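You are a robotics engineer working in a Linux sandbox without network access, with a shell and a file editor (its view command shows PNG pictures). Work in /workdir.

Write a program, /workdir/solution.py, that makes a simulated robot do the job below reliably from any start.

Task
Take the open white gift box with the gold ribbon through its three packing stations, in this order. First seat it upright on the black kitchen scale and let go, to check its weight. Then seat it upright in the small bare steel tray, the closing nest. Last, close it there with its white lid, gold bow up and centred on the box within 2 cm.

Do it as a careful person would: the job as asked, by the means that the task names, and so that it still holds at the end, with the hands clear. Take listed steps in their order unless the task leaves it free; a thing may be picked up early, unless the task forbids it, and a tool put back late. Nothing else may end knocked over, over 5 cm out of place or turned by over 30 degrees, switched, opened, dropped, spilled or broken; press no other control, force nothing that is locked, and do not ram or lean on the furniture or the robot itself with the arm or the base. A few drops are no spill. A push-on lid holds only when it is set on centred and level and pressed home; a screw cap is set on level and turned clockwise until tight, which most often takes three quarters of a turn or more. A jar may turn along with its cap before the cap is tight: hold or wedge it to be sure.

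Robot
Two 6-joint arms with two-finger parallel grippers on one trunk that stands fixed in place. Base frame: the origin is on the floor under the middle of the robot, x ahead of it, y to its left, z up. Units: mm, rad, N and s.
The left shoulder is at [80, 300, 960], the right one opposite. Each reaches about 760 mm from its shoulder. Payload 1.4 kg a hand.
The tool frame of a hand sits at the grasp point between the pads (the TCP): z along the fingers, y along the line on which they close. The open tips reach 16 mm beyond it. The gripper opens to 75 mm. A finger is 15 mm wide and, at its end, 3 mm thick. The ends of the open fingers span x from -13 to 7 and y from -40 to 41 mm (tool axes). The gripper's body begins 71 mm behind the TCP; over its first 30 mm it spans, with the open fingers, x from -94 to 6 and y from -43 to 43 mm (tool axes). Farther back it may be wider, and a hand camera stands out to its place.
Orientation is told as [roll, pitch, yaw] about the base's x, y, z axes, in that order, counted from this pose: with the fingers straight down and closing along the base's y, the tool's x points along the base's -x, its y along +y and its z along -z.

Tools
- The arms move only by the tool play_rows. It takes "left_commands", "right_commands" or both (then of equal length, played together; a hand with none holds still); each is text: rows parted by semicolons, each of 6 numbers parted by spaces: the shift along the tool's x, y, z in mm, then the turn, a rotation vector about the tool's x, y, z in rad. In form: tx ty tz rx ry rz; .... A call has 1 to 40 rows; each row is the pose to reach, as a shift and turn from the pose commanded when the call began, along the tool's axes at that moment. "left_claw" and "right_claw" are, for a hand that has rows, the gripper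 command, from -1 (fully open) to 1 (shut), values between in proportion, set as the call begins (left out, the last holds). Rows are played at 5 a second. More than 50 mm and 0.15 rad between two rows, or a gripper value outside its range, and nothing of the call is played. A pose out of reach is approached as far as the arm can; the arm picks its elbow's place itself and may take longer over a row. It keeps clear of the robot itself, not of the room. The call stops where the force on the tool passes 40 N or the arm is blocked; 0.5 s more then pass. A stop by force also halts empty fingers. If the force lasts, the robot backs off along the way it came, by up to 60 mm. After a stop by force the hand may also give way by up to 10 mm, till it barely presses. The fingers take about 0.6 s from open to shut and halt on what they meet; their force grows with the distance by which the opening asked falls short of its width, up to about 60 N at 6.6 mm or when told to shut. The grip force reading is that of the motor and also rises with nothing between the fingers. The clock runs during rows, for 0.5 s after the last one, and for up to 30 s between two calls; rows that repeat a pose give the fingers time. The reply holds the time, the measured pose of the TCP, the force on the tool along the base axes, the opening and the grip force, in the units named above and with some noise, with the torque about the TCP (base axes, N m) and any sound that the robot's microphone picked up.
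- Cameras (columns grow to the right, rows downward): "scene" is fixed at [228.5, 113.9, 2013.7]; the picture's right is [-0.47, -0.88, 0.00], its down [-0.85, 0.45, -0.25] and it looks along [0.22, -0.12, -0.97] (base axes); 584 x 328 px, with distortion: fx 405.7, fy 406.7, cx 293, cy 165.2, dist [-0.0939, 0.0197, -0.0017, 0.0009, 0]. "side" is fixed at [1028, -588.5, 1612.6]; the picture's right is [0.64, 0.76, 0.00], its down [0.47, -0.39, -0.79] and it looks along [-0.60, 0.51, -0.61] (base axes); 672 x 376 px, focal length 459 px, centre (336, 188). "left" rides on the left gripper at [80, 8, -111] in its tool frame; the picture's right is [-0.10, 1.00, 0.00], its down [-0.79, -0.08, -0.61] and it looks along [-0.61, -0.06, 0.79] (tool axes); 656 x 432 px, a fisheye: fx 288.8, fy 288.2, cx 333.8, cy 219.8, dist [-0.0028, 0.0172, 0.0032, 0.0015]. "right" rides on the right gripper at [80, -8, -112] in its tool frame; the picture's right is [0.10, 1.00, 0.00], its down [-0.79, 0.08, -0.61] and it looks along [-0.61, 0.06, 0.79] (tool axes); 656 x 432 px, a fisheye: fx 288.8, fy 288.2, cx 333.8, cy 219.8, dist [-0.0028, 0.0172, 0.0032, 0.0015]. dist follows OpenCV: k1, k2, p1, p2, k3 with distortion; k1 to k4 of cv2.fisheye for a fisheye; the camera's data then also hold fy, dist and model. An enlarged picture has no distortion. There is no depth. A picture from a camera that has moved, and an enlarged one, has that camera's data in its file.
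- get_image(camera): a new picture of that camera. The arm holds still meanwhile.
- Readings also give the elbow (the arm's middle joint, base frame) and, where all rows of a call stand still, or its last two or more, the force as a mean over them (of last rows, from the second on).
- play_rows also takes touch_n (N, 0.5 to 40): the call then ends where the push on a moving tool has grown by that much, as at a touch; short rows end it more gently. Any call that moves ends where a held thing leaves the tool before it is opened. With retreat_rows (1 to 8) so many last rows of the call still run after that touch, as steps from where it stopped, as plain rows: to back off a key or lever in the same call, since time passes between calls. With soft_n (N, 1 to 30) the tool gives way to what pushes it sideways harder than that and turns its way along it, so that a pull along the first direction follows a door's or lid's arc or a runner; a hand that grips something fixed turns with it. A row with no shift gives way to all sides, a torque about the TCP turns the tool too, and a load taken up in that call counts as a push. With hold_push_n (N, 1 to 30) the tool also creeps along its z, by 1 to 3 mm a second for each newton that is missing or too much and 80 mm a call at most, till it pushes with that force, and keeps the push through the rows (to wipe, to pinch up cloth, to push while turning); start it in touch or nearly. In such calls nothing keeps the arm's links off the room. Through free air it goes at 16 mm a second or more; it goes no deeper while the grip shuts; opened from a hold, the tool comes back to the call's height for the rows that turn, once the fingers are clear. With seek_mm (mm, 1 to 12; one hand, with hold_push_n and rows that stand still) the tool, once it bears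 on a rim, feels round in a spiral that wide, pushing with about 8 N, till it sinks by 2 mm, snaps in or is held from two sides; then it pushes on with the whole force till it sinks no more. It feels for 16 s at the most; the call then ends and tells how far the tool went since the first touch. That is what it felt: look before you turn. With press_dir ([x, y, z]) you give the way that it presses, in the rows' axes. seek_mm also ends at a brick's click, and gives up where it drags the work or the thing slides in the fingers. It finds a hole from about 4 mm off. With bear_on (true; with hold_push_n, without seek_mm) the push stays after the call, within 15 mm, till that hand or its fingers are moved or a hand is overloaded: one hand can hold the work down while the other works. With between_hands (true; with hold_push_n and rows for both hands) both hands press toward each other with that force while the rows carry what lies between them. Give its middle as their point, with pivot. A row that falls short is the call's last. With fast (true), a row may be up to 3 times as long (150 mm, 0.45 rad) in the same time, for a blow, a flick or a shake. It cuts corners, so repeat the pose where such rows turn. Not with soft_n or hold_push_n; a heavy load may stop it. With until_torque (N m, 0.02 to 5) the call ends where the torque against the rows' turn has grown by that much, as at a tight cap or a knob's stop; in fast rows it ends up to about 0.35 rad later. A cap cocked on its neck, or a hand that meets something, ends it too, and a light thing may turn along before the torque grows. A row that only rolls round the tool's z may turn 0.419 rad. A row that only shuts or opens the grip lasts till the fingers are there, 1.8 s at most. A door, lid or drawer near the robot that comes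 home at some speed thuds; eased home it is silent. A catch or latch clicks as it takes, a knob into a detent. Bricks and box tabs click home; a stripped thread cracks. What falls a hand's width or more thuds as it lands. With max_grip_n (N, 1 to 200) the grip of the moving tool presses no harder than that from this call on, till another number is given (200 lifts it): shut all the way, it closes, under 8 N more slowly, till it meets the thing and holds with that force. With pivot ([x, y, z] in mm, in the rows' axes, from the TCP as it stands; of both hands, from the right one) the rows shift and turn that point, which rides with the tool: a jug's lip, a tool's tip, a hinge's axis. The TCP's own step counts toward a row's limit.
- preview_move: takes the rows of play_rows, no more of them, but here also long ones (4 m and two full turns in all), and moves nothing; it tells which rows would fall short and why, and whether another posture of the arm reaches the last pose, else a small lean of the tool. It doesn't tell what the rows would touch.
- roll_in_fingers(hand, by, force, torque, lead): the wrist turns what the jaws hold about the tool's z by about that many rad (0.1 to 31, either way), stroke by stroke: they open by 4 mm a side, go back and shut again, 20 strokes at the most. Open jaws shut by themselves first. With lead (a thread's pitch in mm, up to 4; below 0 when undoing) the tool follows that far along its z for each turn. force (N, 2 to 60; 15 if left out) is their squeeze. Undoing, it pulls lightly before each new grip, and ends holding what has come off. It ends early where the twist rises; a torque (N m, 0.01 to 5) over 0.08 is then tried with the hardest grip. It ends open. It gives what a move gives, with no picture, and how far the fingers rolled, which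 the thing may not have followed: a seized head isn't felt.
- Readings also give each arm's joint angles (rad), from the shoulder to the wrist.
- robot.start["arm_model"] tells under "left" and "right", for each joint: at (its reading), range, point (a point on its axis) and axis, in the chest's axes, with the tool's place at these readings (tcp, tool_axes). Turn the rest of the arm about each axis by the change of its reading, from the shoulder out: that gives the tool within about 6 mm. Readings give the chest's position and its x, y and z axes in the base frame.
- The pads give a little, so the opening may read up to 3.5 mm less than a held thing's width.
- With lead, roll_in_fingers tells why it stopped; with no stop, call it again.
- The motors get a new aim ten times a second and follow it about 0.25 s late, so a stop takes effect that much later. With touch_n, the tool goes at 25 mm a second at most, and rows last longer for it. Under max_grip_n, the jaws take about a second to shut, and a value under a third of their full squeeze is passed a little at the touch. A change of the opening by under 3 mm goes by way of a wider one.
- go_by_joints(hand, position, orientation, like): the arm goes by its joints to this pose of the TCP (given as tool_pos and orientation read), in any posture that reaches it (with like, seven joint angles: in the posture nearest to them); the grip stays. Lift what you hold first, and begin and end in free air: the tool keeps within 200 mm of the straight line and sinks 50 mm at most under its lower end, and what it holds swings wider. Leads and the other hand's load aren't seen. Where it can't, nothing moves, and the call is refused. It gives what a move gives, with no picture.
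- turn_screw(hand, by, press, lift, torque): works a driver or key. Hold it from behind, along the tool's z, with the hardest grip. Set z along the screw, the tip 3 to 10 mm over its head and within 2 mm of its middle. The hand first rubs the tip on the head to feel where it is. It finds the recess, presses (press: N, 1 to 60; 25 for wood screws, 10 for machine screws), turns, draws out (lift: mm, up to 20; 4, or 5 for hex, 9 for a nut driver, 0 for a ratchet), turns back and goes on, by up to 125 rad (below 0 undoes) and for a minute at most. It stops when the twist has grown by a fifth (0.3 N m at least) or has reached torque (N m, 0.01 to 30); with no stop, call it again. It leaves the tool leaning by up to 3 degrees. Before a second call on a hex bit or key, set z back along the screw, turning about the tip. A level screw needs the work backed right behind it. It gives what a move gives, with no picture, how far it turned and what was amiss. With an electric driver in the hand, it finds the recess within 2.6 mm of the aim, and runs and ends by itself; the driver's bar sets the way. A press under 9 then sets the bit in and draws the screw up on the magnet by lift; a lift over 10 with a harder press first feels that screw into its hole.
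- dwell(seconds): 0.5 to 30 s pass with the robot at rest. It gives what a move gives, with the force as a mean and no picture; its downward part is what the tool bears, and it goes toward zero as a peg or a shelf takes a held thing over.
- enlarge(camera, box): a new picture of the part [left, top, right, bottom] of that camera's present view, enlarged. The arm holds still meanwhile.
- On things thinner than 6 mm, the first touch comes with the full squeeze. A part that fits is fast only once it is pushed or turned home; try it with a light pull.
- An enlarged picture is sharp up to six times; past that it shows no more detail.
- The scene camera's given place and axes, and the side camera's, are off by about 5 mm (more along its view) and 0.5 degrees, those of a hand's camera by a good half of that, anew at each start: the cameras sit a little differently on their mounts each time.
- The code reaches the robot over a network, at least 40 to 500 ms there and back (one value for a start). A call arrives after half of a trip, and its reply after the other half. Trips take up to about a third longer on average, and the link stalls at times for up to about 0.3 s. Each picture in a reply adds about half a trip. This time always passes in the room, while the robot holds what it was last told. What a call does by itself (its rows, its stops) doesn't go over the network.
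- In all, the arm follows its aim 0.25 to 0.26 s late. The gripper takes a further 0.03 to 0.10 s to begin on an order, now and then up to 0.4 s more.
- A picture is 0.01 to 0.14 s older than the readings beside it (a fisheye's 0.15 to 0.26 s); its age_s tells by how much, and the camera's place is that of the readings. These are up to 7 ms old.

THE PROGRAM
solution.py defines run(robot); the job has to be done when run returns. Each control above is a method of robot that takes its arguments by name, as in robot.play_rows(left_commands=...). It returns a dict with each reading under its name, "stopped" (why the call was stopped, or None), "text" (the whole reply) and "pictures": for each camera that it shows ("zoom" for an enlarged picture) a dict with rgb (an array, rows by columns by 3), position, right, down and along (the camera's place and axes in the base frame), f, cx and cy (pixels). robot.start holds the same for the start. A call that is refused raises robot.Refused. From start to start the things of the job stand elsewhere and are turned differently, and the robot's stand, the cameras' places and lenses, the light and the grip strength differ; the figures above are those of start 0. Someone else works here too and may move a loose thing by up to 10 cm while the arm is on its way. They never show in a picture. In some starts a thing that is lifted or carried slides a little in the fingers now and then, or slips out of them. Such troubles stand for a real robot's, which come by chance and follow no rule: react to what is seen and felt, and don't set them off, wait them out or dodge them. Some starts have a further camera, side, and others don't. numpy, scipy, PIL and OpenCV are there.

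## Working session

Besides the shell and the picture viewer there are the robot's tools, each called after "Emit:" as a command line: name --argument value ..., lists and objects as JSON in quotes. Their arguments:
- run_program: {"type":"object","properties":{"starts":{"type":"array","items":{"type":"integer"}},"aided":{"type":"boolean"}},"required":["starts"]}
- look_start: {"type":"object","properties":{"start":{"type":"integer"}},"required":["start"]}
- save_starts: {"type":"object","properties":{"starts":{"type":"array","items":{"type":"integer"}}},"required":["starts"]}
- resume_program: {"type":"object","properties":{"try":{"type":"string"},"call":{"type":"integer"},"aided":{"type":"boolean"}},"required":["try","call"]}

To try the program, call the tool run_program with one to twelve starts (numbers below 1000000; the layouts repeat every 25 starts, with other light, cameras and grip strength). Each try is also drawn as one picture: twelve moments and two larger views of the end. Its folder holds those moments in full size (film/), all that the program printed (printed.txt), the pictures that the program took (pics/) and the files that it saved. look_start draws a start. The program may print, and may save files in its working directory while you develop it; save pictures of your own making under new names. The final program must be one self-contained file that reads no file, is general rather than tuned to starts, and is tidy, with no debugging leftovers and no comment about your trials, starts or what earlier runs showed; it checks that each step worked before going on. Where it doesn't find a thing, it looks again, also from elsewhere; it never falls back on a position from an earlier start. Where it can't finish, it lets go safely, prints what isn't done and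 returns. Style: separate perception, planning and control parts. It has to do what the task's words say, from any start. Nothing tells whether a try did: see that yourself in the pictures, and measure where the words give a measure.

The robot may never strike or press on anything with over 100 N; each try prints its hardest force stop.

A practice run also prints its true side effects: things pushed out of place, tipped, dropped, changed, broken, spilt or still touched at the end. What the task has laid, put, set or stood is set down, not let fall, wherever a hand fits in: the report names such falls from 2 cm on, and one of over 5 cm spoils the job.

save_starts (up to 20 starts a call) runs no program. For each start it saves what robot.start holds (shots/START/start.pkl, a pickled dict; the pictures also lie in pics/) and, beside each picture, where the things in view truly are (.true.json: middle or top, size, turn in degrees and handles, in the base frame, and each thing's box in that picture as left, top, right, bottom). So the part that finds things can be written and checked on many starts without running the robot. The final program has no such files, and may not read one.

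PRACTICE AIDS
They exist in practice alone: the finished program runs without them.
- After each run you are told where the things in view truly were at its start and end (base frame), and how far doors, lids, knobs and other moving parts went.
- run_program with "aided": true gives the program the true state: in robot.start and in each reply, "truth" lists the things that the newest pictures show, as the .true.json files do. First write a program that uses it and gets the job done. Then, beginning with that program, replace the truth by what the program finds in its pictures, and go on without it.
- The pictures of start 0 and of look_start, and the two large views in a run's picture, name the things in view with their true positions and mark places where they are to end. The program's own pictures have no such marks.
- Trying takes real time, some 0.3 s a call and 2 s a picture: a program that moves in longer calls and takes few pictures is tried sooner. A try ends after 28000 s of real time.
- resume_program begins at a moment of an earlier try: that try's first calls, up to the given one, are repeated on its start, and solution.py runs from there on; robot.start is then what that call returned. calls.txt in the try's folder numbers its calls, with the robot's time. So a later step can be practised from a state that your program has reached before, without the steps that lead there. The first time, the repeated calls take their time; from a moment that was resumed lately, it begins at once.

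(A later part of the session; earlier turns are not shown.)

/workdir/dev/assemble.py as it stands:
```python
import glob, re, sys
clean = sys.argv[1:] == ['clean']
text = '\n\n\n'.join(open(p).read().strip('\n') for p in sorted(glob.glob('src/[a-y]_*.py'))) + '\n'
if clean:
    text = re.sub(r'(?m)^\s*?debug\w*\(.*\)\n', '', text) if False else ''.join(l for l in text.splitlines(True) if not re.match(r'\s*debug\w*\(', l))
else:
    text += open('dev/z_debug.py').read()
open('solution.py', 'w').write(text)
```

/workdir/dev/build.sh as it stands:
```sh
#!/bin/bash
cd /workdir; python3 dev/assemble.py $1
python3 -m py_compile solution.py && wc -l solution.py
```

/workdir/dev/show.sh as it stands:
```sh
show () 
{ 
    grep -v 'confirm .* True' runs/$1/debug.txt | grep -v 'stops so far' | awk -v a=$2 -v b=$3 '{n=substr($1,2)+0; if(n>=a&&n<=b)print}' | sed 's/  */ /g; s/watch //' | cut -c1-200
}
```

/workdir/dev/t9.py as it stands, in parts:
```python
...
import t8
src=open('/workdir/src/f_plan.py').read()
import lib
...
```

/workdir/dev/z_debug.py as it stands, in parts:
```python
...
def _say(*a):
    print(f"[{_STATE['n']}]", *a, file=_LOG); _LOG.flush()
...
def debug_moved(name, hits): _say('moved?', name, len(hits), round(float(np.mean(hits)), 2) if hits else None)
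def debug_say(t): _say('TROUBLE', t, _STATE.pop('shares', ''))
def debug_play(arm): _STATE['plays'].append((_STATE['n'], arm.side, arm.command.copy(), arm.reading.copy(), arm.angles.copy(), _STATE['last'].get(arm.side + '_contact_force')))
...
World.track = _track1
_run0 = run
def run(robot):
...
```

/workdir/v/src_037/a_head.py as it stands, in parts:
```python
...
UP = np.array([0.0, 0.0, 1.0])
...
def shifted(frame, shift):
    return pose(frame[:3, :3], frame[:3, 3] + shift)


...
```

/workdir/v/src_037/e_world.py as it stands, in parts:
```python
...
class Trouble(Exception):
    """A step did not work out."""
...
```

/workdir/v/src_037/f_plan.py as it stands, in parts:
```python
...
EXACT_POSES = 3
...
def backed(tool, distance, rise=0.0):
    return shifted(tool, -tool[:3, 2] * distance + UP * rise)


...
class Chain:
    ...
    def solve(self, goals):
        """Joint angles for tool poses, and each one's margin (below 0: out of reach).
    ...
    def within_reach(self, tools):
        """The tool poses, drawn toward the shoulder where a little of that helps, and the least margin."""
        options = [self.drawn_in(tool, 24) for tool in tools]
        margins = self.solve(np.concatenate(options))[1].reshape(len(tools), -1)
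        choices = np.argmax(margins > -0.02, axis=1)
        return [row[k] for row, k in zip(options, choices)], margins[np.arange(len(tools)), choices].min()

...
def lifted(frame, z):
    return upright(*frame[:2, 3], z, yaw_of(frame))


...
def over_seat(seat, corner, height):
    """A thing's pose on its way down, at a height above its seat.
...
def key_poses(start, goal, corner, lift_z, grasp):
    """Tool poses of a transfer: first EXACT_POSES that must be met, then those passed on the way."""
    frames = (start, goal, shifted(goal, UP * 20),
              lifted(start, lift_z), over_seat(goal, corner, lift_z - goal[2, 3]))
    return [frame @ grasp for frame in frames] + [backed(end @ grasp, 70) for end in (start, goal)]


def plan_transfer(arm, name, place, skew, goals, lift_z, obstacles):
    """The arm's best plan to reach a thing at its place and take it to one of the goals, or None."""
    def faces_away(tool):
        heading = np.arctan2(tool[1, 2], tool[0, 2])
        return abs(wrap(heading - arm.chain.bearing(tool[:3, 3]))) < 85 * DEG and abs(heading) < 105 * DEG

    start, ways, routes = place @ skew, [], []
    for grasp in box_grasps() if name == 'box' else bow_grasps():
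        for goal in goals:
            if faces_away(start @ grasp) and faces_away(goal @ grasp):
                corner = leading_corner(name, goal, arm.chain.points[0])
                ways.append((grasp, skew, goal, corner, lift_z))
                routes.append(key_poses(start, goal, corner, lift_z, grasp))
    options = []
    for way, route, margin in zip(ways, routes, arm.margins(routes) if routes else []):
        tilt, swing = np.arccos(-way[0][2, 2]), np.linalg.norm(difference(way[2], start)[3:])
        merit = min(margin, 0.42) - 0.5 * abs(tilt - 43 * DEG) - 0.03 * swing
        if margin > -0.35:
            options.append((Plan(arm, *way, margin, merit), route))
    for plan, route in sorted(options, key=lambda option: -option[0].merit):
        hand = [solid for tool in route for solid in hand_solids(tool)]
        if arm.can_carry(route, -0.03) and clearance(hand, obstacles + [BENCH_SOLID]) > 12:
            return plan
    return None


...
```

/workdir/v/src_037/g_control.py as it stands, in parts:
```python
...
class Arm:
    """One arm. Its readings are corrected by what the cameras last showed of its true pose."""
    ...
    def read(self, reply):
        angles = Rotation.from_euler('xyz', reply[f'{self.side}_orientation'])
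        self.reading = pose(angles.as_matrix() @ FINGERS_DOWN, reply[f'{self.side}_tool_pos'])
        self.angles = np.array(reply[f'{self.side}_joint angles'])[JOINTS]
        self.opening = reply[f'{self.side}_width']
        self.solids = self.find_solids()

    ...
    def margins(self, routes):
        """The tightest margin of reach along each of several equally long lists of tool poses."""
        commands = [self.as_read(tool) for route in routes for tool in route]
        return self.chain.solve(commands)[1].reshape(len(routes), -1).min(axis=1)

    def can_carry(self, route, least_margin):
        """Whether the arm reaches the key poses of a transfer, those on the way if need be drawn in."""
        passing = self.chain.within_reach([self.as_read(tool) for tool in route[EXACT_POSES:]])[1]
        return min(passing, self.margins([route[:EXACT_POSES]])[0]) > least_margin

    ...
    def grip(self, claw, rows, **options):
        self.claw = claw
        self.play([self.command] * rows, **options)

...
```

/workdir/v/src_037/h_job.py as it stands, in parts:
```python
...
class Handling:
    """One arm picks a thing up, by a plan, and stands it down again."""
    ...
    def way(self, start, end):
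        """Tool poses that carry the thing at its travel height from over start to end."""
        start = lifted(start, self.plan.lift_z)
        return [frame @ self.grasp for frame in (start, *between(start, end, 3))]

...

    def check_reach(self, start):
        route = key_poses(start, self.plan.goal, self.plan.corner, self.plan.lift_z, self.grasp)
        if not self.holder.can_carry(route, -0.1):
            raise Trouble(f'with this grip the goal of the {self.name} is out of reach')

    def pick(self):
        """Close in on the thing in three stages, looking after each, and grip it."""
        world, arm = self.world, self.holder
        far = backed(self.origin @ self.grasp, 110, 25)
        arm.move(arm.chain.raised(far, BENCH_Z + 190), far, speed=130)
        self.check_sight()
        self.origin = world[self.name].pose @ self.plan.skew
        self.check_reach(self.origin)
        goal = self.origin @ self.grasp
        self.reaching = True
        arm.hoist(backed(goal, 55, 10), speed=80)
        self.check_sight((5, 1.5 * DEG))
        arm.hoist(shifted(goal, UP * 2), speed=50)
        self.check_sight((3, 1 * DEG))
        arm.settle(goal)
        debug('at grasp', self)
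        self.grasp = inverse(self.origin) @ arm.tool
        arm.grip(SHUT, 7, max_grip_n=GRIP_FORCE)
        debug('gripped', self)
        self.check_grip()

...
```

```bash
cd /workdir; for s in 302 304 309 311; do echo == $s; awk '{printf "%s:%s:%s ", $1,$2,substr($4,1,1)}' runs/037_start$s/calls.txt | tr ' ' '\n' | awk -F: '{printf "%s", $3} NR%10==0{printf " "}'; echo; tail -1 runs/037_start$s/calls.txt; done; ls runs/037_start304/film; ls runs/037_start304/pics | tr '\n' ' '
```

```text
== 302
ppppgegege geeeeeppgp gpgepgeppp peeppeepee peepeepppp peepeeeepp gpgpgepppe eeeppgpgpg epgepppeep peepeepeep eepppppeep eeeeppgpgp gepgepppee pppppppppp ppppeeeepp gpgpgepgep ppeepppppp pppppppeee eppgpgpgep gepppeeppe epeepeepee ppppeep
217 299.2 s play_rows
== 304
ppppgegege geeeeeppgp gpgepgeppp peeppeepee peepeepppp peepeeeepp gpgpgepgep ppeeppeepe epeepeeppp ppeepeeeep pgpgpgepge pppeeppppp pppppeeeep pgpgpgepge pppeeppeep eepeepeepe eppppeep
168 231.1 s play_rows
== 309
ppppgegege geeegeeeee ppgpgpgppp eegeeeeepp gpgpgepgep ppeeppeepe epeepeepee pppppeepee eeppgpgpge pgeppppeep peepeepeep eepeeppppp eepeeeegee eppgpgpgep gepppeeppp pppppppppp eeeeppgpgp gepgeppppe eppeepeepe epeepeepee pppppeep
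208 320.0 s play_rows
== 311
ppppgegege geeegeeeee ppgpgpgepg eppppppppe eppeepeepe epeepppppe epeeeeppgp gpgepgeppp pppppeeppe eppeeppppp pppppppppp eeeeppgpgp gepgeppppp pppeeppeep eepeepeepe epeepppppe epeeeegeee ppgpgpgepg epppeeppee peepeepeep pppeepp
207 337.6 s play_rows
00_0s.png
01_9s.png
02_22s.png
03_43s.png
04_61s.png
05_81s.png
06_93s.png
07_113s.png
08_140s.png
09_170s.png
10_205s.png
11_231s.png
000_left.json 000_left.png 000_right.json 000_right.png 000_scene.json 000_scene.png 000_side.json 000_side.png 006_scene.json 006_scene.png 007_zoom.json 007_zoom.png 008_scene.json 008_scene.png 009_zoom.json 009_zoom.png 010_scene.json 010_scene.png 011_zoom.json 011_zoom.png 012_scene.json 012_scene.png 013_zoom.json 013_zoom.png 014_zoom.json 014_zoom.png 015_zoom.json 015_zoom.png 016_zoom.json 016_zoom.png 017_zoom.json 017_zoom.png 021_right.json 021_right.png 023_left.json 023_left.png 026_left.json 026_left.png 027_zoom.json 027_zoom.png 029_left.json 029_left.png 030_zoom.json 030_zoom.png 036_zoom.json 036_zoom.png 037_zoom.json 037_zoom.png 041_zoom.json 041_zoom.png 042_zoom.json 042_zoom.png 044_zoom.json 044_zoom.png 045_zoom.json 045_zoom.png 048_zoom.json 048_zoom.png 049_zoom.json 049_zoom.png 051_zoom.json 051_zoom.png 052_zoom.json 052_zoom.png 060_zoom.json 060_zoom.png 061_zoom.json 061_zoom.png 063_zoom.json 063_zoom.png 064_zoom.json 064_zoom.png 065_zoom.json 065_zoom.png 066_zoom.json 066_zoom.png 070_right.json 070_right.png 073_left.json 073_left.png 075_left.json 075_left.png 076_zoom.json 076_zoom.png 078_left.json 078_left.png 079_zoom.json 079_zoom.png 085_zoom.json 085_zoom.png 086_zoom.json 086_zoom.png 090_zoom.json 090_zoom.png 091_zoom.json 091_zoom.png 093_zoom.json 093_zoom.png 094_zoom.json 094_zoom.png 097_zoom.json 097_zoom.png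 098_zoom.json 098_zoom.png 100_zoom.json 100_zoom.png 101_zoom.json 101_zoom.png 108_zoom.json 108_zoom.png 109_zoom.json 109_zoom.png 112_zoom.json 112_zoom.png 113_zoom.json 113_zoom.png 114_zoom.json 114_zoom.png 115_zoom.json 115_zoom.png 119_left.json 119_left.png 121_right.json 121_right.png 124_right.json 124_right.png 125_zoom.json 125_zoom.png 127_right.json 127_right.png 128_zoom.json 128_zoom.png 133_zoom.json 133_zoom.png 134_zoom.json 134_zoom.png 148_zoom.json 148_zoom.png 149_zoom.json 149_zoom.png 150_zoom.json 150_zoom.png 151_zoom.json 151_zoom.png 154_left.json 154_left.png 157_right.json 157_right.png 159_right.json 159_right.png 160_zoom.json 160_zoom.png 162_right.json 162_right.png 163_zoom.json 163_zoom.png 168_zoom.json 168_zoom.png 169_zoom.json 169_zoom.png 172_zoom.json 172_zoom.png 173_zoom.json 173_zoom.png 176_zoom.json 176_zoom.png 177_zoom.json 177_zoom.png 179_zoom.json 179_zoom.png 180_zoom.json 180_zoom.png 182_zoom.json 182_zoom.png 183_zoom.json 183_zoom.png 186_zoom.json 186_zoom.png 187_zoom.json 187_zoom.png 192_zoom.json 192_zoom.png 193_zoom.json 193_zoom.png 
```

View /workdir/runs/037_start302/film.png

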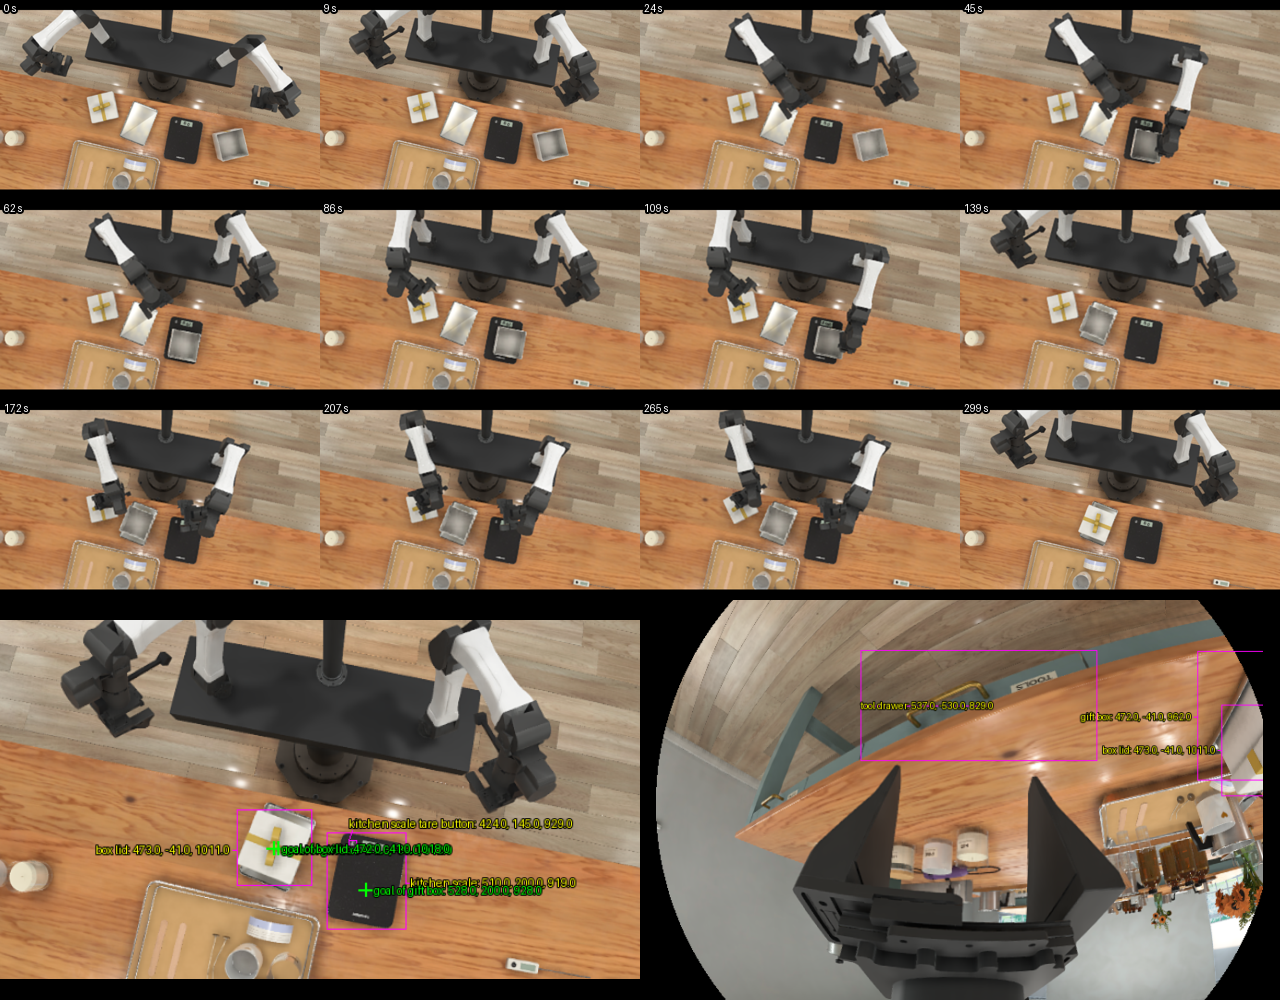

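```bash
cd /workdir; python3 - <<'E'
import re
p='dev/z_debug.py'; s=open(p).read()
s=s.replace("def debug_say(t): _say('TROUBLE', t, _STATE.pop('shares', ''))",
"def debug_say(t): _say('TROUBLE', t, _STATE.pop('shares', ''), [f.name for f in _tb.extract_tb(t.__traceback__)][2:])")
if '_reach0' not in s:
    s=s.replace("_run0 = run", '''_reach0 = Handling.check_reach
def _reach1(s, start):
    route = key_poses(start, s.plan.goal, s.plan.corner, s.plan.lift_z, s.grasp)
    _say('reach', s.name, s.holder.margins([[t] for t in route]).round(2), 'plan margin', round(s.plan.margin, 2))
    return _reach0(s, start)
Handling.check_reach = _reach1
_play0 = Arm.play
def _play1(s, commands, **k):
    m = s.chain.within_reach(commands)[1]
    if m < -0.05:
        a, ms = s.chain.solve(commands); i = int(np.argmin(ms))
        _say('tight', s.side, round(m, 2), i, len(commands), commands[i][:3, 3].round(0), a[i].round(2), [f.name for f in _tb.extract_stack()][-6:-1])
    return _play0(s, commands, **k)
Arm.play = _play1
_run0 = run''')
open(p,'w').write(s)
E
dev/build.sh
```

```text
1922 solution.py
```

Emit:
run_program --starts '[304,311,309]'

```text
start 304: the program ran to its end; ended at 225 s after 170 calls; force stops 0; side effects: none; picture: runs/038_start304/film.png
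truly, at the start (base frame, mm): gift box middle [559.0, 289.0, 958.0], turned -155.0 degrees; kitchen scale pan top [528.0, 100.0, 928.0], turned -90.0 degrees; drip tray top [433.0, -116.0, 912.0], turned 104.0 degrees; box lid middle [466.0, -407.0, 936.0], turned 58.0 degrees; kitchen scale tare button middle [424.0, 45.0, 929.0], slid to -0.0 (shut 0.0, open 2.0); kitchen scale middle [510.0, 100.0, 919.0], turned -90.0 degrees; label drawer middle [537.0, 130.0, 829.0], slid to 0.0 (shut 0.0, open 300.0); tool drawer middle [537.0, -630.0, 829.0], slid to 0.0 (shut 0.0, open 300.0); drip tray middle [436.0, -115.0, 915.0], turned 104.0 degrees; probe thermometer middle [650.0, 610.0, 917.0], turned -90.0 degrees
truly, at the end (base frame, mm): gift box middle [438.0, -114.0, 962.0], turned 104.0 degrees; kitchen scale pan top [528.0, 100.0, 928.0], turned -90.0 degrees; drip tray top [434.0, -116.0, 912.0], turned 104.0 degrees; box lid middle [439.0, -114.0, 1011.0], turned 14.0 degrees; drip tray middle [436.0, -115.0, 915.0], turned 104.0 degrees; kitchen scale tare button middle [424.0, 45.0, 929.0], slid to -0.0 (shut 0.0, open 2.0); kitchen scale middle [510.0, 100.0, 919.0], turned -90.0 degrees
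truly, parts that move: kitchen scale tare button slides from 0 (shut) to 2 (open) mm: -0 at the start, -0 to -0 on the way, -0 at the end; label drawer slides from 0 (shut) to 300 (open) mm: 0 at the start, 0 to 0 on the way, 0 at the end; tool drawer slides from 0 (shut) to 300 (open) mm: 0 at the start, 0 to 0 on the way, 0 at the end; dial turns from 0 (shut) to 355 (open) degrees: 0 at the start, 0 to 0 on the way, 0 at the end; thermometer key slides from 0 (shut) to 2 (open) mm: -0 at the start, -0 to -0 on the way, -0 at the end
Trouble: with this grip the goal of the lid is out of reach.

start 311: the program ran to its end; ended at 330 s after 199 calls; force stops 0; side effects: none; picture: runs/038_start311/film.png
truly, at the start (base frame, mm): gift box middle [565.0, 399.0, 958.0], turned -23.0 degrees; kitchen scale pan top [628.0, 150.0, 928.0], turned -90.0 degrees; drip tray top [587.0, -68.0, 912.0], turned -177.0 degrees; box lid middle [604.0, -253.0, 936.0], turned -52.0 degrees; kitchen scale tare button middle [524.0, 95.0, 929.0], slid to -0.0 (shut 0.0, open 2.0); kitchen scale middle [610.0, 150.0, 919.0], turned -90.0 degrees; label drawer middle [637.0, 180.0, 829.0], slid to 0.0 (shut 0.0, open 300.0); drip tray middle [587.0, -65.0, 915.0], turned -177.0 degrees; tool drawer middle [637.0, -580.0, 829.0], slid to 0.0 (shut 0.0, open 300.0)
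truly, at the end (base frame, mm): gift box middle [577.0, -65.0, 962.0], turned -87.0 degrees; kitchen scale pan top [628.0, 150.0, 928.0], turned -90.0 degrees; drip tray top [587.0, -68.0, 912.0], turned -177.0 degrees; box lid middle [578.0, -65.0, 1011.0], turned 3.0 degrees
truly, parts that move: kitchen scale tare button slides from 0 (shut) to 2 (open) mm: -0 at the start, -0 to -0 on the way, -0 at the end; label drawer slides from 0 (shut) to 300 (open) mm: 0 at the start, 0 to 0 on the way, 0 at the end; tool drawer slides from 0 (shut) to 300 (open) mm: 0 at the start, 0 to 0 on the way, 0 at the end; thermometer key slides from 0 (shut) to 2 (open) mm: -0 at the start, -0 to -0 on the way, -0 at the end
Trouble: the left arm would not reach its goal.

start 309: the program ran to its end; ended at 271 s after 186 calls; force stops 0; side effects: none; picture: runs/038_start309/film.png
truly, at the start (base frame, mm): gift box middle [649.0, 352.0, 958.0], turned -35.0 degrees; kitchen scale pan top [628.0, 150.0, 928.0], turned -90.0 degrees; drip tray top [573.0, -38.0, 912.0], turned -11.0 degrees; box lid middle [521.0, -249.0, 936.0], turned 114.0 degrees; kitchen scale tare button middle [524.0, 95.0, 929.0], slid to -0.0 (shut 0.0, open 2.0); kitchen scale middle [610.0, 150.0, 919.0], turned -90.0 degrees; label drawer middle [637.0, 180.0, 829.0], slid to 0.0 (shut 0.0, open 300.0); drip tray middle [572.0, -41.0, 915.0], turned -11.0 degrees; tool drawer middle [637.0, -580.0, 829.0], slid to 0.0 (shut 0.0, open 300.0)
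truly, at the end (base frame, mm): gift box middle [578.0, -41.0, 962.0], turned -101.0 degrees; kitchen scale pan top [628.0, 150.0, 928.0], turned -90.0 degrees; drip tray top [573.0, -38.0, 912.0], turned -11.0 degrees; box lid middle [579.0, -41.0, 1011.0], turned 169.0 degrees
truly, parts that move: kitchen scale tare button slides from 0 (shut) to 2 (open) mm: -0 at the start, -0 to -0 on the way, -0 at the end; label drawer slides from 0 (shut) to 300 (open) mm: 0 at the start, 0 to 0 on the way, 0 at the end; tool drawer slides from 0 (shut) to 300 (open) mm: 0 at the start, 0 to 0 on the way, 0 at the end; thermometer key slides from 0 (shut) to 2 (open) mm: -0 at the start, -0 to -0 on the way, -0 at the end
Trouble: with this grip the goal of the lid is out of reach.
```

```bash
cd /workdir; for s in 304 309 311; do echo == $s; grep -E 'reach|TROUBLE|tight' runs/038_start$s/debug.txt | cut -c1-220; done; . dev/show.sh; n=$(grep TROUBLE runs/038_start311/debug.txt | head -1 | sed 's/^\[\([0-9]*\)\].*/\1/'); show 038_start311 $((n-45)) $((n+45))
```

```text
== 304
[21] reach box [1.17 1.1  1.02 0.96 0.94 0.98 0.93] plan margin 0.78
[34] reach box [0.89 1.08 0.99 0.96 0.9  0.7  0.91] plan margin 0.78
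[64] reach box [0.57 0.67 0.57 0.38 0.41 0.58 0.74] plan margin 0.41
[80] reach box [0.32 0.68 0.58 0.37 0.42 0.29 0.74] plan margin 0.41
[110] reach lid [0.65 1.12 1.15 0.27 1.08 0.51 1.03] plan margin 0.25
[121] reach lid [ 0.2   1.08  1.16  0.25  1.1  -0.54  1.05] plan margin 0.25
[129] TROUBLE with this grip the goal of the lid is out of reach  ['bring', 'run', 'carry', '_reach1', 'check_reach']
[139] reach lid [1.08 0.94 0.86 0.63 0.79 1.01 0.74] plan margin 0.64
[150] reach lid [0.61 0.93 0.85 0.61 0.77 0.39 0.72] plan margin 0.64
== 309
[25] reach box [0.61 0.84 0.73 0.35 0.66 0.64 1.14] plan margin 0.41
[41] reach box [0.36 0.86 0.76 0.44 0.69 0.35 1.16] plan margin 0.41
[74] reach box [0.81 0.71 0.62 0.64 0.48 1.12 1.02] plan margin 0.52
[90] reach box [0.6  0.68 0.59 0.63 0.45 0.86 0.99] plan margin 0.52
[120] reach lid [0.67 0.41 0.3  0.29 0.49 0.6  0.51] plan margin 0.34
[131] reach lid [ 0.27  0.35  0.24  0.3   0.43 -0.31  0.43] plan margin 0.34
[144] TROUBLE with this grip the goal of the lid is out of reach  ['bring', 'run', 'carry', '_reach1', 'check_reach']
[154] reach lid [1.08 0.42 0.31 0.87 0.5  1.01 0.52] plan margin 0.28
[165] reach lid [0.83 0.5  0.39 0.89 0.58 0.68 0.62] plan margin 0.28
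== 311
[25] reach box [0.69 0.49 0.4  0.48 0.33 0.42 0.7 ] plan margin 0.44
[37] reach box [0.4  0.41 0.31 0.44 0.24 0.1  0.61] plan margin 0.44
[67] reach box [ 0.28  0.16  0.08  0.12 -0.07  0.58  0.19] plan margin 0.14
[80] reach box [ 0.09  0.1   0.02  0.09 -0.18  0.36  0.14] plan margin 0.14
[88] tight left -0.2 1 6 [ 531.  -63. 1010.] [ 0.47  1.17  0.15  1.21  0.7  -0.75] ['run', 'set_down', 'align', 'go', 'glide']
[89] TEXT ["left hand out of reach, approached as far as the arm can: row 24 (row 24: the arm can't take that pose from this posture; short by 5.0 mm and 0.0 rad)"]
[92] tight left -0.25 3 6 [ 547.  -72. 1019.] [ 0.47  0.96  0.55  0.94  0.68 -0.72] ['run', 'set_down', 'align', 'go', 'glide']
[104] TROUBLE the left arm would not reach its goal  ['bring', 'run', 'set_down', 'align', 'go', 'glide', '_play1', 'play']
[114] reach box [0.55 0.37 0.28 0.39 0.15 0.89 0.59] plan margin 0.11
[128] reach box [0.33 0.32 0.23 0.37 0.11 0.62 0.55] plan margin 0.11
[162] reach lid [1.02 0.67 0.56 0.26 0.7  0.95 0.85] plan margin 0.22
[178] reach lid [0.22 0.7  0.59 0.35 0.73 0.22 0.89] plan margin 0.22
[65] orient right True tries 1 [0.42 0.95 0.93 0.93]x0 shift [-8.5 0.7 -2.4] twist [-1.3 -0. -2.6]
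[67] sight left box True tries 1 [0.99 0.08 1. 0.64]x0 shift [-19.8 -3. 17.6] twist [ 1.3 -4.9 -3.7]
[67] reach box [ 0.28 0.16 0.08 0.12 -0.07 0.58 0.19] plan margin 0.14
[69] sight left box True tries 1 [0.92]x0 shift [-19.1 -3.9 19. ] twist [ 0.8 -5.4 -3.4]
[70] moved? box 209 0.99
[72] sight left box True tries 1 [0.98]x0 shift [-20.1 -2.3 19.2] twist [ 0.6 -6.1 -3. ]
[73] moved? box 198 0.98
[76] at grasp box [624.1 152.8 928. ] y-0.1 l[-0. -0.] off [188.9 337.5] h 14.0 | T None | lag [ 1.1 -1.2 5.8] w 74.9 g [ 0. -64. 77.] 60.0
[77] gripped box [624.1 152.8 928. ] y-0.1 l[-0. -0.] off [188.9 337.5] h 14.0 | T None | lag [-0.7 -1.3 2.1] w 2.4 g [ 1. -63. 77.] 60.2
[80] box [623. 154. 964.9] y-0.7 l[-0.1 -0.3] off [187.2 338.2] h 50.9 [1. 0.93 1. 1. ]x0 | T None | lag [-1.5 -0.4 -0.6] w 2.4 g [ 1. -64. 74.] 59.1
[80] reach box [ 0.09 0.1 0.02 0.09 -0.18 0.36 0.14] plan margin 0.14
[84] box [567.8 -39.3 946.6] y-86.4 l[ 4.7 -6.4] off [ 4.9 21.8] h 32.6 [0.92 0.95 1. 1. ]x0 | T None | lag [-0.3 2.5 -1.3] w 2.4 g [ 4. -61. 86.] 63.5
[88] box [552.4 -43.2 931.4] y-88.0 l[ 0.2 -0.4] off [19.3 18.2] h 17.4 [0.97 0.94 1. 1. ]x0 | T None | lag [-2.2 3.2 -4.4] w 2.4 g [ 10. -57. 87.] 63.7
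[88] tight left -0.2 1 6 [ 531. -63. 1010.] [ 0.47 1.17 0.15 1.21 0.7 -0.75] ['run', 'set_down', 'align', 'go', 'glide']
[89] TEXT ["left hand out of reach, approached as far as the arm can: row 24 (row 24: the arm can't take that pose from this posture; short by 5.0 mm and 0.0 rad)"]
[92] box [549.9 -43.6 921. ] y-88.0 l[0.3 0.4] off [22.1 17.9] h 7.0 [0.95 0.87 0.91 0.99]x0 | T None | lag [ -0.8 2.9 -14.8] w 2.4 g [ 11. -54. 88.] 63.6
[92] tight left -0.25 3 6 [ 547. -72. 1019.] [ 0.47 0.96 0.55 0.94 0.68 -0.72] ['run', 'set_down', 'align', 'go', 'glide']
[104] TROUBLE the left arm would not reach its goal ['bring', 'run', 'set_down', 'align', 'go', 'glide', '_play1', 'play']
[112] orient right True tries 1 [0.28 0.86 0.92 0.95]x0 shift [-8.1 1.3 -1.9] twist [-1.3 -0.2 -2.6]
[114] sight left box True tries 1 [0.96 0.52 0.93 0.41]x0 shift [-16.9 1.4 21.6] twist [ 0.1 -5.7 -1.8]
[114] reach box [0.55 0.37 0.28 0.39 0.15 0.89 0.59] plan margin 0.11
[116] sight left box True tries 1 [0.96]x0 shift [-19. 0.3 20.5] twist [ 0.4 -6.8 -1.8]
[117] moved? box 208 1.0
[119] sight left box True tries 1 [0.97]x0 shift [-19.3 0.2 20.9] twist [ 0.4 -6.3 -1.7]
[120] moved? box 163 1.0
[124] at grasp box [636.4 155.8 928. ] y-1.9 l[-0. 0.] off [ 86.1 217.7] h 14.0 | T None | lag [ 2. -1.3 -2.5] w 74.9 g [ 0. 64. 77.] 60.0
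[125] gripped box [636.4 155.8 928. ] y-1.9 l[-0. 0.] off [ 86.1 217.7] h 14.0 | T None | lag [ 2.7 -1.3 -1.8] w 2.4 g [ 0. 64. 76.] 59.8
[128] box [631.8 158.4 957.4] y-1.7 l[0.8 1.1] off [ 80.6 220.2] h 43.4 [1. 0.91 1. 0.92]x0 | T None | lag [ 0. -1.2 -11.4] w 2.4 g [ 2. 63. 77.] 60.0
[128] reach box [0.33 0.32 0.23 0.37 0.11 0.62 0.55] plan margin 0.11
[132] box [558.3 -62.6 944. ] y1.2 l[-1.4 2.1] off [8.4 3.8] h 30.0 [0.93 0.95 1. 0.97]x0 | T None | lag [-2. 4.3 -6.3] w 2.4 g [ 2. 68. 81.] 60.7
[135] box [565.5 -61. 930.4] y2.8 l[0. 0.2] off [0.7 1.4] h 16.4 [0.94 0.94 1. 0.96]x0 | T None | lag [-1.2 3.2 -8.8] w 2.4 g [ 2. 68. 83.] 61.1
[138] box [564.5 -60.6 915.1] y2.9 l[0.2 0.4] off [1. 1.1] h 1.1 [0.94 0.92 1. 0.87]x0 | T None | lag [ -1.7 2.9 -10.6] w 2.4 g [ 2. 68. 83.] 61.0
[141] box [566.6 -61.3 915. ] y2.6 l[-0.2 -0.8] off [1.7 1.1] h 1.0 [0.94 0.92 1. 0.9 ]x0 | T None | lag [-0.8 2.1 -5.9] w 2.4 g [ 3. 68. 82.] 60.9
[148] done box [566.5 -60.2 913.6] y2.4 l[ 0.5 -0.2] off [1.7 0.2] h -0.4 [0.99 0.92 1. 0.97]x0 | T None | lag [ 3.8 3.5 -3.5] w 74.9 g [ 3. 68. 82.] 60.9
```

```bash
cd /workdir; . dev/show.sh; show 038_start311 20 66; grep -n "learn(" src/*.py; sed -n '/def sight/,/def has_moved/p' src/e_world.py; sed -n '/def orient/,/^    def [a-z_]*(self, name, guess, base/p' src/e_world.py | head -60
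```

```text
[23] orient right True tries 1 [1. 1. 0.75 0. ]x0 shift [-10.6 -0.6 -5. ] twist [-0.3 1.3 -3.6]
[25] sight left box True tries 2 [0.98 0. 0. 0. ]x0 shift [-8.7 -0.4 11.4] twist [ 3.8 -1.8 -5.6]
[25] reach box [0.69 0.49 0.4 0.48 0.33 0.42 0.7 ] plan margin 0.44
[27] sight left box True tries 1 [0.95]x0 shift [-8.5 -0.2 10.2] twist [ 3.5 -2.4 -5.4]
[28] moved? box 170 1.0
[30] sight left box True tries 1 [0.92]x0 shift [-10.1 2.1 12.6] twist [ 4. -3.4 -5.6]
[31] moved? box 160 1.0
[33] at grasp box [559.2 402.7 910. ] y66.4 l[-0. -0.] off [161.2 348.9] h -18.0 | T None | lag [-1. -0.2 2.1] w 74.9 g [ 0. 64. 67.] 50.0
[34] gripped box [559.2 402.7 910. ] y66.4 l[-0. -0.] off [161.2 348.9] h -18.0 | T None | lag [ 0.1 -0.9 1.3] w 2.4 g [-0. 64. 66.] 49.8
[37] box [555.1 401.9 961.4] y66.4 l[-0.3 1.1] off [165.8 348.1] h 33.4 [0.97 0.87 0.75 0.96]x0 | T None | lag [-3.3 -1.2 -2.2] w 2.4 g [-1. 63. 67.] 49.7
[37] reach box [0.4 0.41 0.31 0.44 0.24 0.1 0.61] plan margin 0.44
[41] box [614.5 159.6 958.5] y-0.2 l[ 4.8 -2.4] off [6.7 7.3] h 30.5 [0.96 0.94 0.9 0.87]x0 | T None | lag [-1.8 2.1 -2.7] w 2.4 g [ 6. 64. 61.] 46.3
[44] box [616.2 153.1 936.4] y-0.9 l[0.3 0.7] off [5.3 1.2] h 8.4 [0.97 0.96 0.83 0.91]x0 | T None | lag [-4.6 2. -6.6] w 2.4 g [ 7. 64. 62.] 46.4
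[47] box [618.5 152.6 928.3] y-0.5 l[0.2 0.6] off [2.4 0.4] h 0.3 [0.98 0.96 0.84 0.91]x0 | T None | lag [ -4.6 1.9 -10.9] w 2.4 g [ 7. 64. 64.] 46.6
[50] box [624.4 152.1 927.7] y-0.3 l[ 0.1 -0.6] off [3.7 0.1] h -0.3 [0.99 0.97 0.8 0.9 ]x0 | T None | lag [-2.7 1.7 -8.2] w 2.4 g [ 6. 64. 61.] 46.5
[57] done box [624.2 152.6 926.5] y-0.2 l[ 0.2 -0.4] off [3.6 0.2] h -1.5 [1. 0.96 0.92 0.96]x0 | T None | lag [ 2.7 1.4 -0.2] w 74.9 g [ 6. 64. 61.] 46.5
[65] orient right True tries 1 [0.42 0.95 0.93 0.93]x0 shift [-8.5 0.7 -2.4] twist [-1.3 -0. -2.6]
src/e_world.py:217:            arm.learn(camera @ inverse(arm.mount))
src/e_world.py:236:            arm.learn(camera @ inverse(arm.mount))
src/e_world.py:274:            watcher.learn(best.camera @ inverse(watcher.mount))
src/g_control.py:38:    def learn(self, tool):
    def sight(self, arm, name, doubt=None):
        """Learn the arm's true pose from its view of a thing at rest. Tells whether that was in place.

        With no doubt given, the other things serve as landmarks, and the thing may turn out to lean."""
        view, thing = self.picture(arm.side), self[name]
        pairs = [(view, thing)] + [(view, t) for t in self.things.values() if not doubt and t is not thing]
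        share, camera, _ = self.locate_camera(pairs, *(doubt or ARM_DOUBT), lambda shares: shares[0])
        leans = tilt_of(thing.pose) > LEVEL
        if not doubt and (leans or share < 0.72):
            loose_share, loose_camera, frame = self.locate_camera(
                pairs + [(self.close_ups[name], thing)], *ARM_DOUBT,
                lambda shares: shares[0] * (shares[-1] > 0.6), looseness=8)
            if loose_share > max(share + 0.12 * (not leans), 0.6):
                share, camera = loose_share, loose_camera
                thing.expect(frame)
        if share > 0.6:
            arm.learn(camera @ inverse(arm.mount))
        return share > 0.6

    # ---- things on the move

    def follow(self, view, support, rider):
        """Follow a support that may have slid a little, and take the thing that stands on it along."""
        before = support.pose
        support.expect(before, *flat(5, 2 * DEG))
        share = self.fit([(view, support)], 7)[0]
        support.expect(support.pose if share > 0.6 else before)
        rider.expect(support.pose @ inverse(before) @ rider.pose)

    def track(self, name, guess, base, watcher, reach_mm):
        """Fit a thing, free in all axes, and the base it is meant for, from above and from the side.

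        Tells for each of the two whether it is there. A box shows little of itself under its lid,
        so a lid that sinks no deeper than its seat vouches for it."""
        thing, under = self[name], self[base]
        thing.expect(guess)
        solids = thing_solids(name, guess) + thing_solids(base, under.pose)
        views = [self.enlarged(camera, solids, reach_mm / 2) for camera in ('scene', watcher.side)]
        if None in views:
            return False, False
        at_rest, support = [under], self.base_under(base, under.pose[:3, 3])
        if support:
            self.follow(views[0], self[support], under)
            at_rest.append(self[support])
        under_guess = under.pose
        best = Tracker(self, name, views, at_rest, reach_mm).best()
        debug_shares(best.shares, 0)
        height = best.thing[2, 3] - under_guess[2, 3] - SUPPORTS[name][base]
        covered = base == 'box' and height < LID_OVERLAP
        thing_seen = best.shares[0] > 0.3 and best.shares[1] > 0.5
        base_seen = max(best.shares[2:]) > (0.35 if covered else 0.58)
        thing.expect(best.thing if thing_seen else guess)
        under.expect(best.base if base_seen else under_guess)
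        if thing_seen and base_seen:
            watcher.learn(best.camera @ inverse(watcher.mount))
        return thing_seen, base_seen or (thing_seen and covered and height > -2.5)


# shares: of the thing from above and from the side, then of the base; the rest are fitted poses.
Outcome = namedtuple('Outcome', 'merit shares thing base camera')


class Tracker:
    """Competing fits of a moving thing and its base to a view from above and one from the side."""

    def __init__(self, world, name, views, at_rest, reach_mm):
        self.world, self.name, self.reach_mm = world, name, reach_mm
        self.thing, self.base, self.camera = world[name], at_rest[0], views[1].camera
        self.guess, self.base_guess, self.camera_guess = self.thing.pose, self.base.pose, self.camera.pose
        self.pairs = [(view, body) for body in (self.thing, self.base) for view in views]
        self.unclaimed = [(view.without(at_rest, 3.5), self.thing) for view in views]
        self.outcomes = []

    def attempt(self, start, reach_mm, side_first=False, base_doubt=0.7):
        """Close in from start without the edges of the things at rest, then settle on all edges."""
        doubt = max(reach_mm, self.reach_mm)
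        self.thing.expect(start, doubt, min(doubt, 14) * 0.6 * DEG)
        self.base.expect(self.base_guess, *flat(base_doubt, base_doubt * 0.5 * DEG))
        self.camera.expect(self.camera_guess, 0.5, 0.1 * DEG)
        self.world.fit(self.unclaimed[side_first:] + self.pairs[2:], reach_mm)
        shares = self.world.fit(self.pairs, 2)
        surprise = np.linalg.norm(self.thing.pose[:3, 3] - self.guess[:3, 3]) / (self.reach_mm / 2)
        merit = evidence(self.pairs, self.world.hidden) - 3 * np.log1p(surprise ** 2) - 0.5 * base_doubt
        self.outcomes.append(Outcome(merit, shares, self.thing.pose, self.base.pose, self.camera.pose))

    def leader(self):
        return max(self.outcomes, key=lambda outcome: outcome.merit)

    def convinces(self, above, aside):
        shares = self.leader().shares
        return shares[0] > above and shares[1] > aside and max(shares[2:]) > 0.7

    def best(self):
        """Try the likely starts, and the unlikely ones only while no fit convinces."""
        guess, reach = self.guess, self.reach_mm
        farther = unit((guess[:3, 3] - self.camera_guess[:3, 3]) * (1, 1, 0)) * reach
        for start in ((guess, reach), (guess, reach, True), (shifted(guess, farther), reach),
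                      (guess, 30), (guess, 25, False, 10)):
            self.attempt(*start)
            if self.convinces(0.75, 0.85):
                return self.leader()
        self.attempt(self.leader().thing, 8)
        for start in (shifted(guess, -12 * UP), *leanings(self.name, guess, (12 * DEG,))):
            if min(self.leader().shares[0] + 0.25, self.leader().shares[1]) > 0.72:
                break
            self.attempt(start, 14)
        return self.leader()
    def orient(self, arm):
        """Learn the arm's true pose from its view of all the things. Tells whether it could."""
        view = self.picture(arm.side)
        share, camera, _ = self.locate_camera([(view, thing) for thing in self.things.values()],
                                              *ARM_DOUBT, lambda shares: np.mean(sorted(shares)[-2:]))
        if share > 0.55:
            arm.learn(camera @ inverse(arm.mount))
        return share > 0.55

    def sight(self, arm, name, doubt=None):
        """Learn the arm's true pose from its view of a thing at rest. Tells whether that was in place.

        With no doubt given, the other things serve as landmarks, and the thing may turn out to lean."""
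        view, thing = self.picture(arm.side), self[name]
        pairs = [(view, thing)] + [(view, t) for t in self.things.values() if not doubt and t is not thing]
        share, camera, _ = self.locate_camera(pairs, *(doubt or ARM_DOUBT), lambda shares: shares[0])
        leans = tilt_of(thing.pose) > LEVEL
        if not doubt and (leans or share < 0.72):
            loose_share, loose_camera, frame = self.locate_camera(
                pairs + [(self.close_ups[name], thing)], *ARM_DOUBT,
                lambda shares: shares[0] * (shares[-1] > 0.6), looseness=8)
            if loose_share > max(share + 0.12 * (not leans), 0.6):
                share, camera = loose_share, loose_camera
                thing.expect(frame)
        if share > 0.6:
            arm.learn(camera @ inverse(arm.mount))
        return share > 0.6

    # ---- things on the move

    def follow(self, view, support, rider):
        """Follow a support that may have slid a little, and take the thing that stands on it along."""
        before = support.pose
        support.expect(before, *flat(5, 2 * DEG))
        share = self.fit([(view, support)], 7)[0]
        support.expect(support.pose if share > 0.6 else before)
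        rider.expect(support.pose @ inverse(before) @ rider.pose)

    def track(self, name, guess, base, watcher, reach_mm):
```

```bash
cd /workdir; python3 - <<'E'
p='src/f_plan.py'; s=open(p).read()
a='''    """Tool poses of a transfer: first EXACT_POSES that must be met, then those passed on the way."""
    frames = (start, goal, shifted(goal, UP * 20),
              lifted(start, lift_z), over_seat(goal, corner, lift_z - goal[2, 3]))
    return [frame @ grasp for frame in frames] + [backed(end @ grasp, 70) for end in (start, goal)]
'''
b='''    """Tool poses of a carry: first EXACT_POSES that must be met, then those passed on the way."""
    frames = (start, goal, shifted(goal, UP * 20),
              lifted(start, lift_z), over_seat(goal, corner, lift_z - goal[2, 3]))
    return [frame @ grasp for frame in frames]
'''
assert a in s; s=s.replace(a,b)
a='''                routes.append(key_poses(start, goal, corner, lift_z, grasp))
'''
b='''                routes.append(key_poses(start, goal, corner, lift_z, grasp)
                              + [backed(end @ grasp, 70) for end in (start, goal)])
'''
assert a in s; s=s.replace(a,b)
open(p,'w').write(s)
p='src/h_job.py'; s=open(p).read()
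a='''    def check_reach(self, start):
        route = key_poses(start, self.plan.goal, self.plan.corner, self.plan.lift_z, self.grasp)
        if not self.holder.can_carry(route, -0.1):
            raise Trouble(f'with this grip the goal of the {self.name} is out of reach')

    def pick(self):
        """Close in on the thing in three stages, looking after each, and grip it."""
'''
b='''    def check_reach(self, start, least_margin=-np.inf):
        route = key_poses(start, self.plan.goal, self.plan.corner, self.plan.lift_z, self.grasp)
        if self.holder.margins([route])[0] < least_margin or not self.holder.can_carry(route, -0.1):
            raise Trouble(f'with this grip the reach is too short for the {self.name}')

    def pick(self):
        """Close in on the thing in three stages, looking after each, and grip it.

        A plan that proves much tighter once the hand's true pose is known is given up before the grip."""
'''
assert a in s; s=s.replace(a,b)
a="        self.check_reach(self.origin)\n"
b="        self.check_reach(self.origin, min(self.plan.margin - 0.15, 0.05))\n"
assert a in s; s=s.replace(a,b)
open(p,'w').write(s)
p='dev/z_debug.py'; s=open(p).read()
s=s.replace("def _reach1(s, start):","def _reach1(s, start, *a):").replace("return _reach0(s, start)","return _reach0(s, start, *a)")
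open(p,'w').write(s)
E
dev/build.sh
```

```text
1925 solution.py
```

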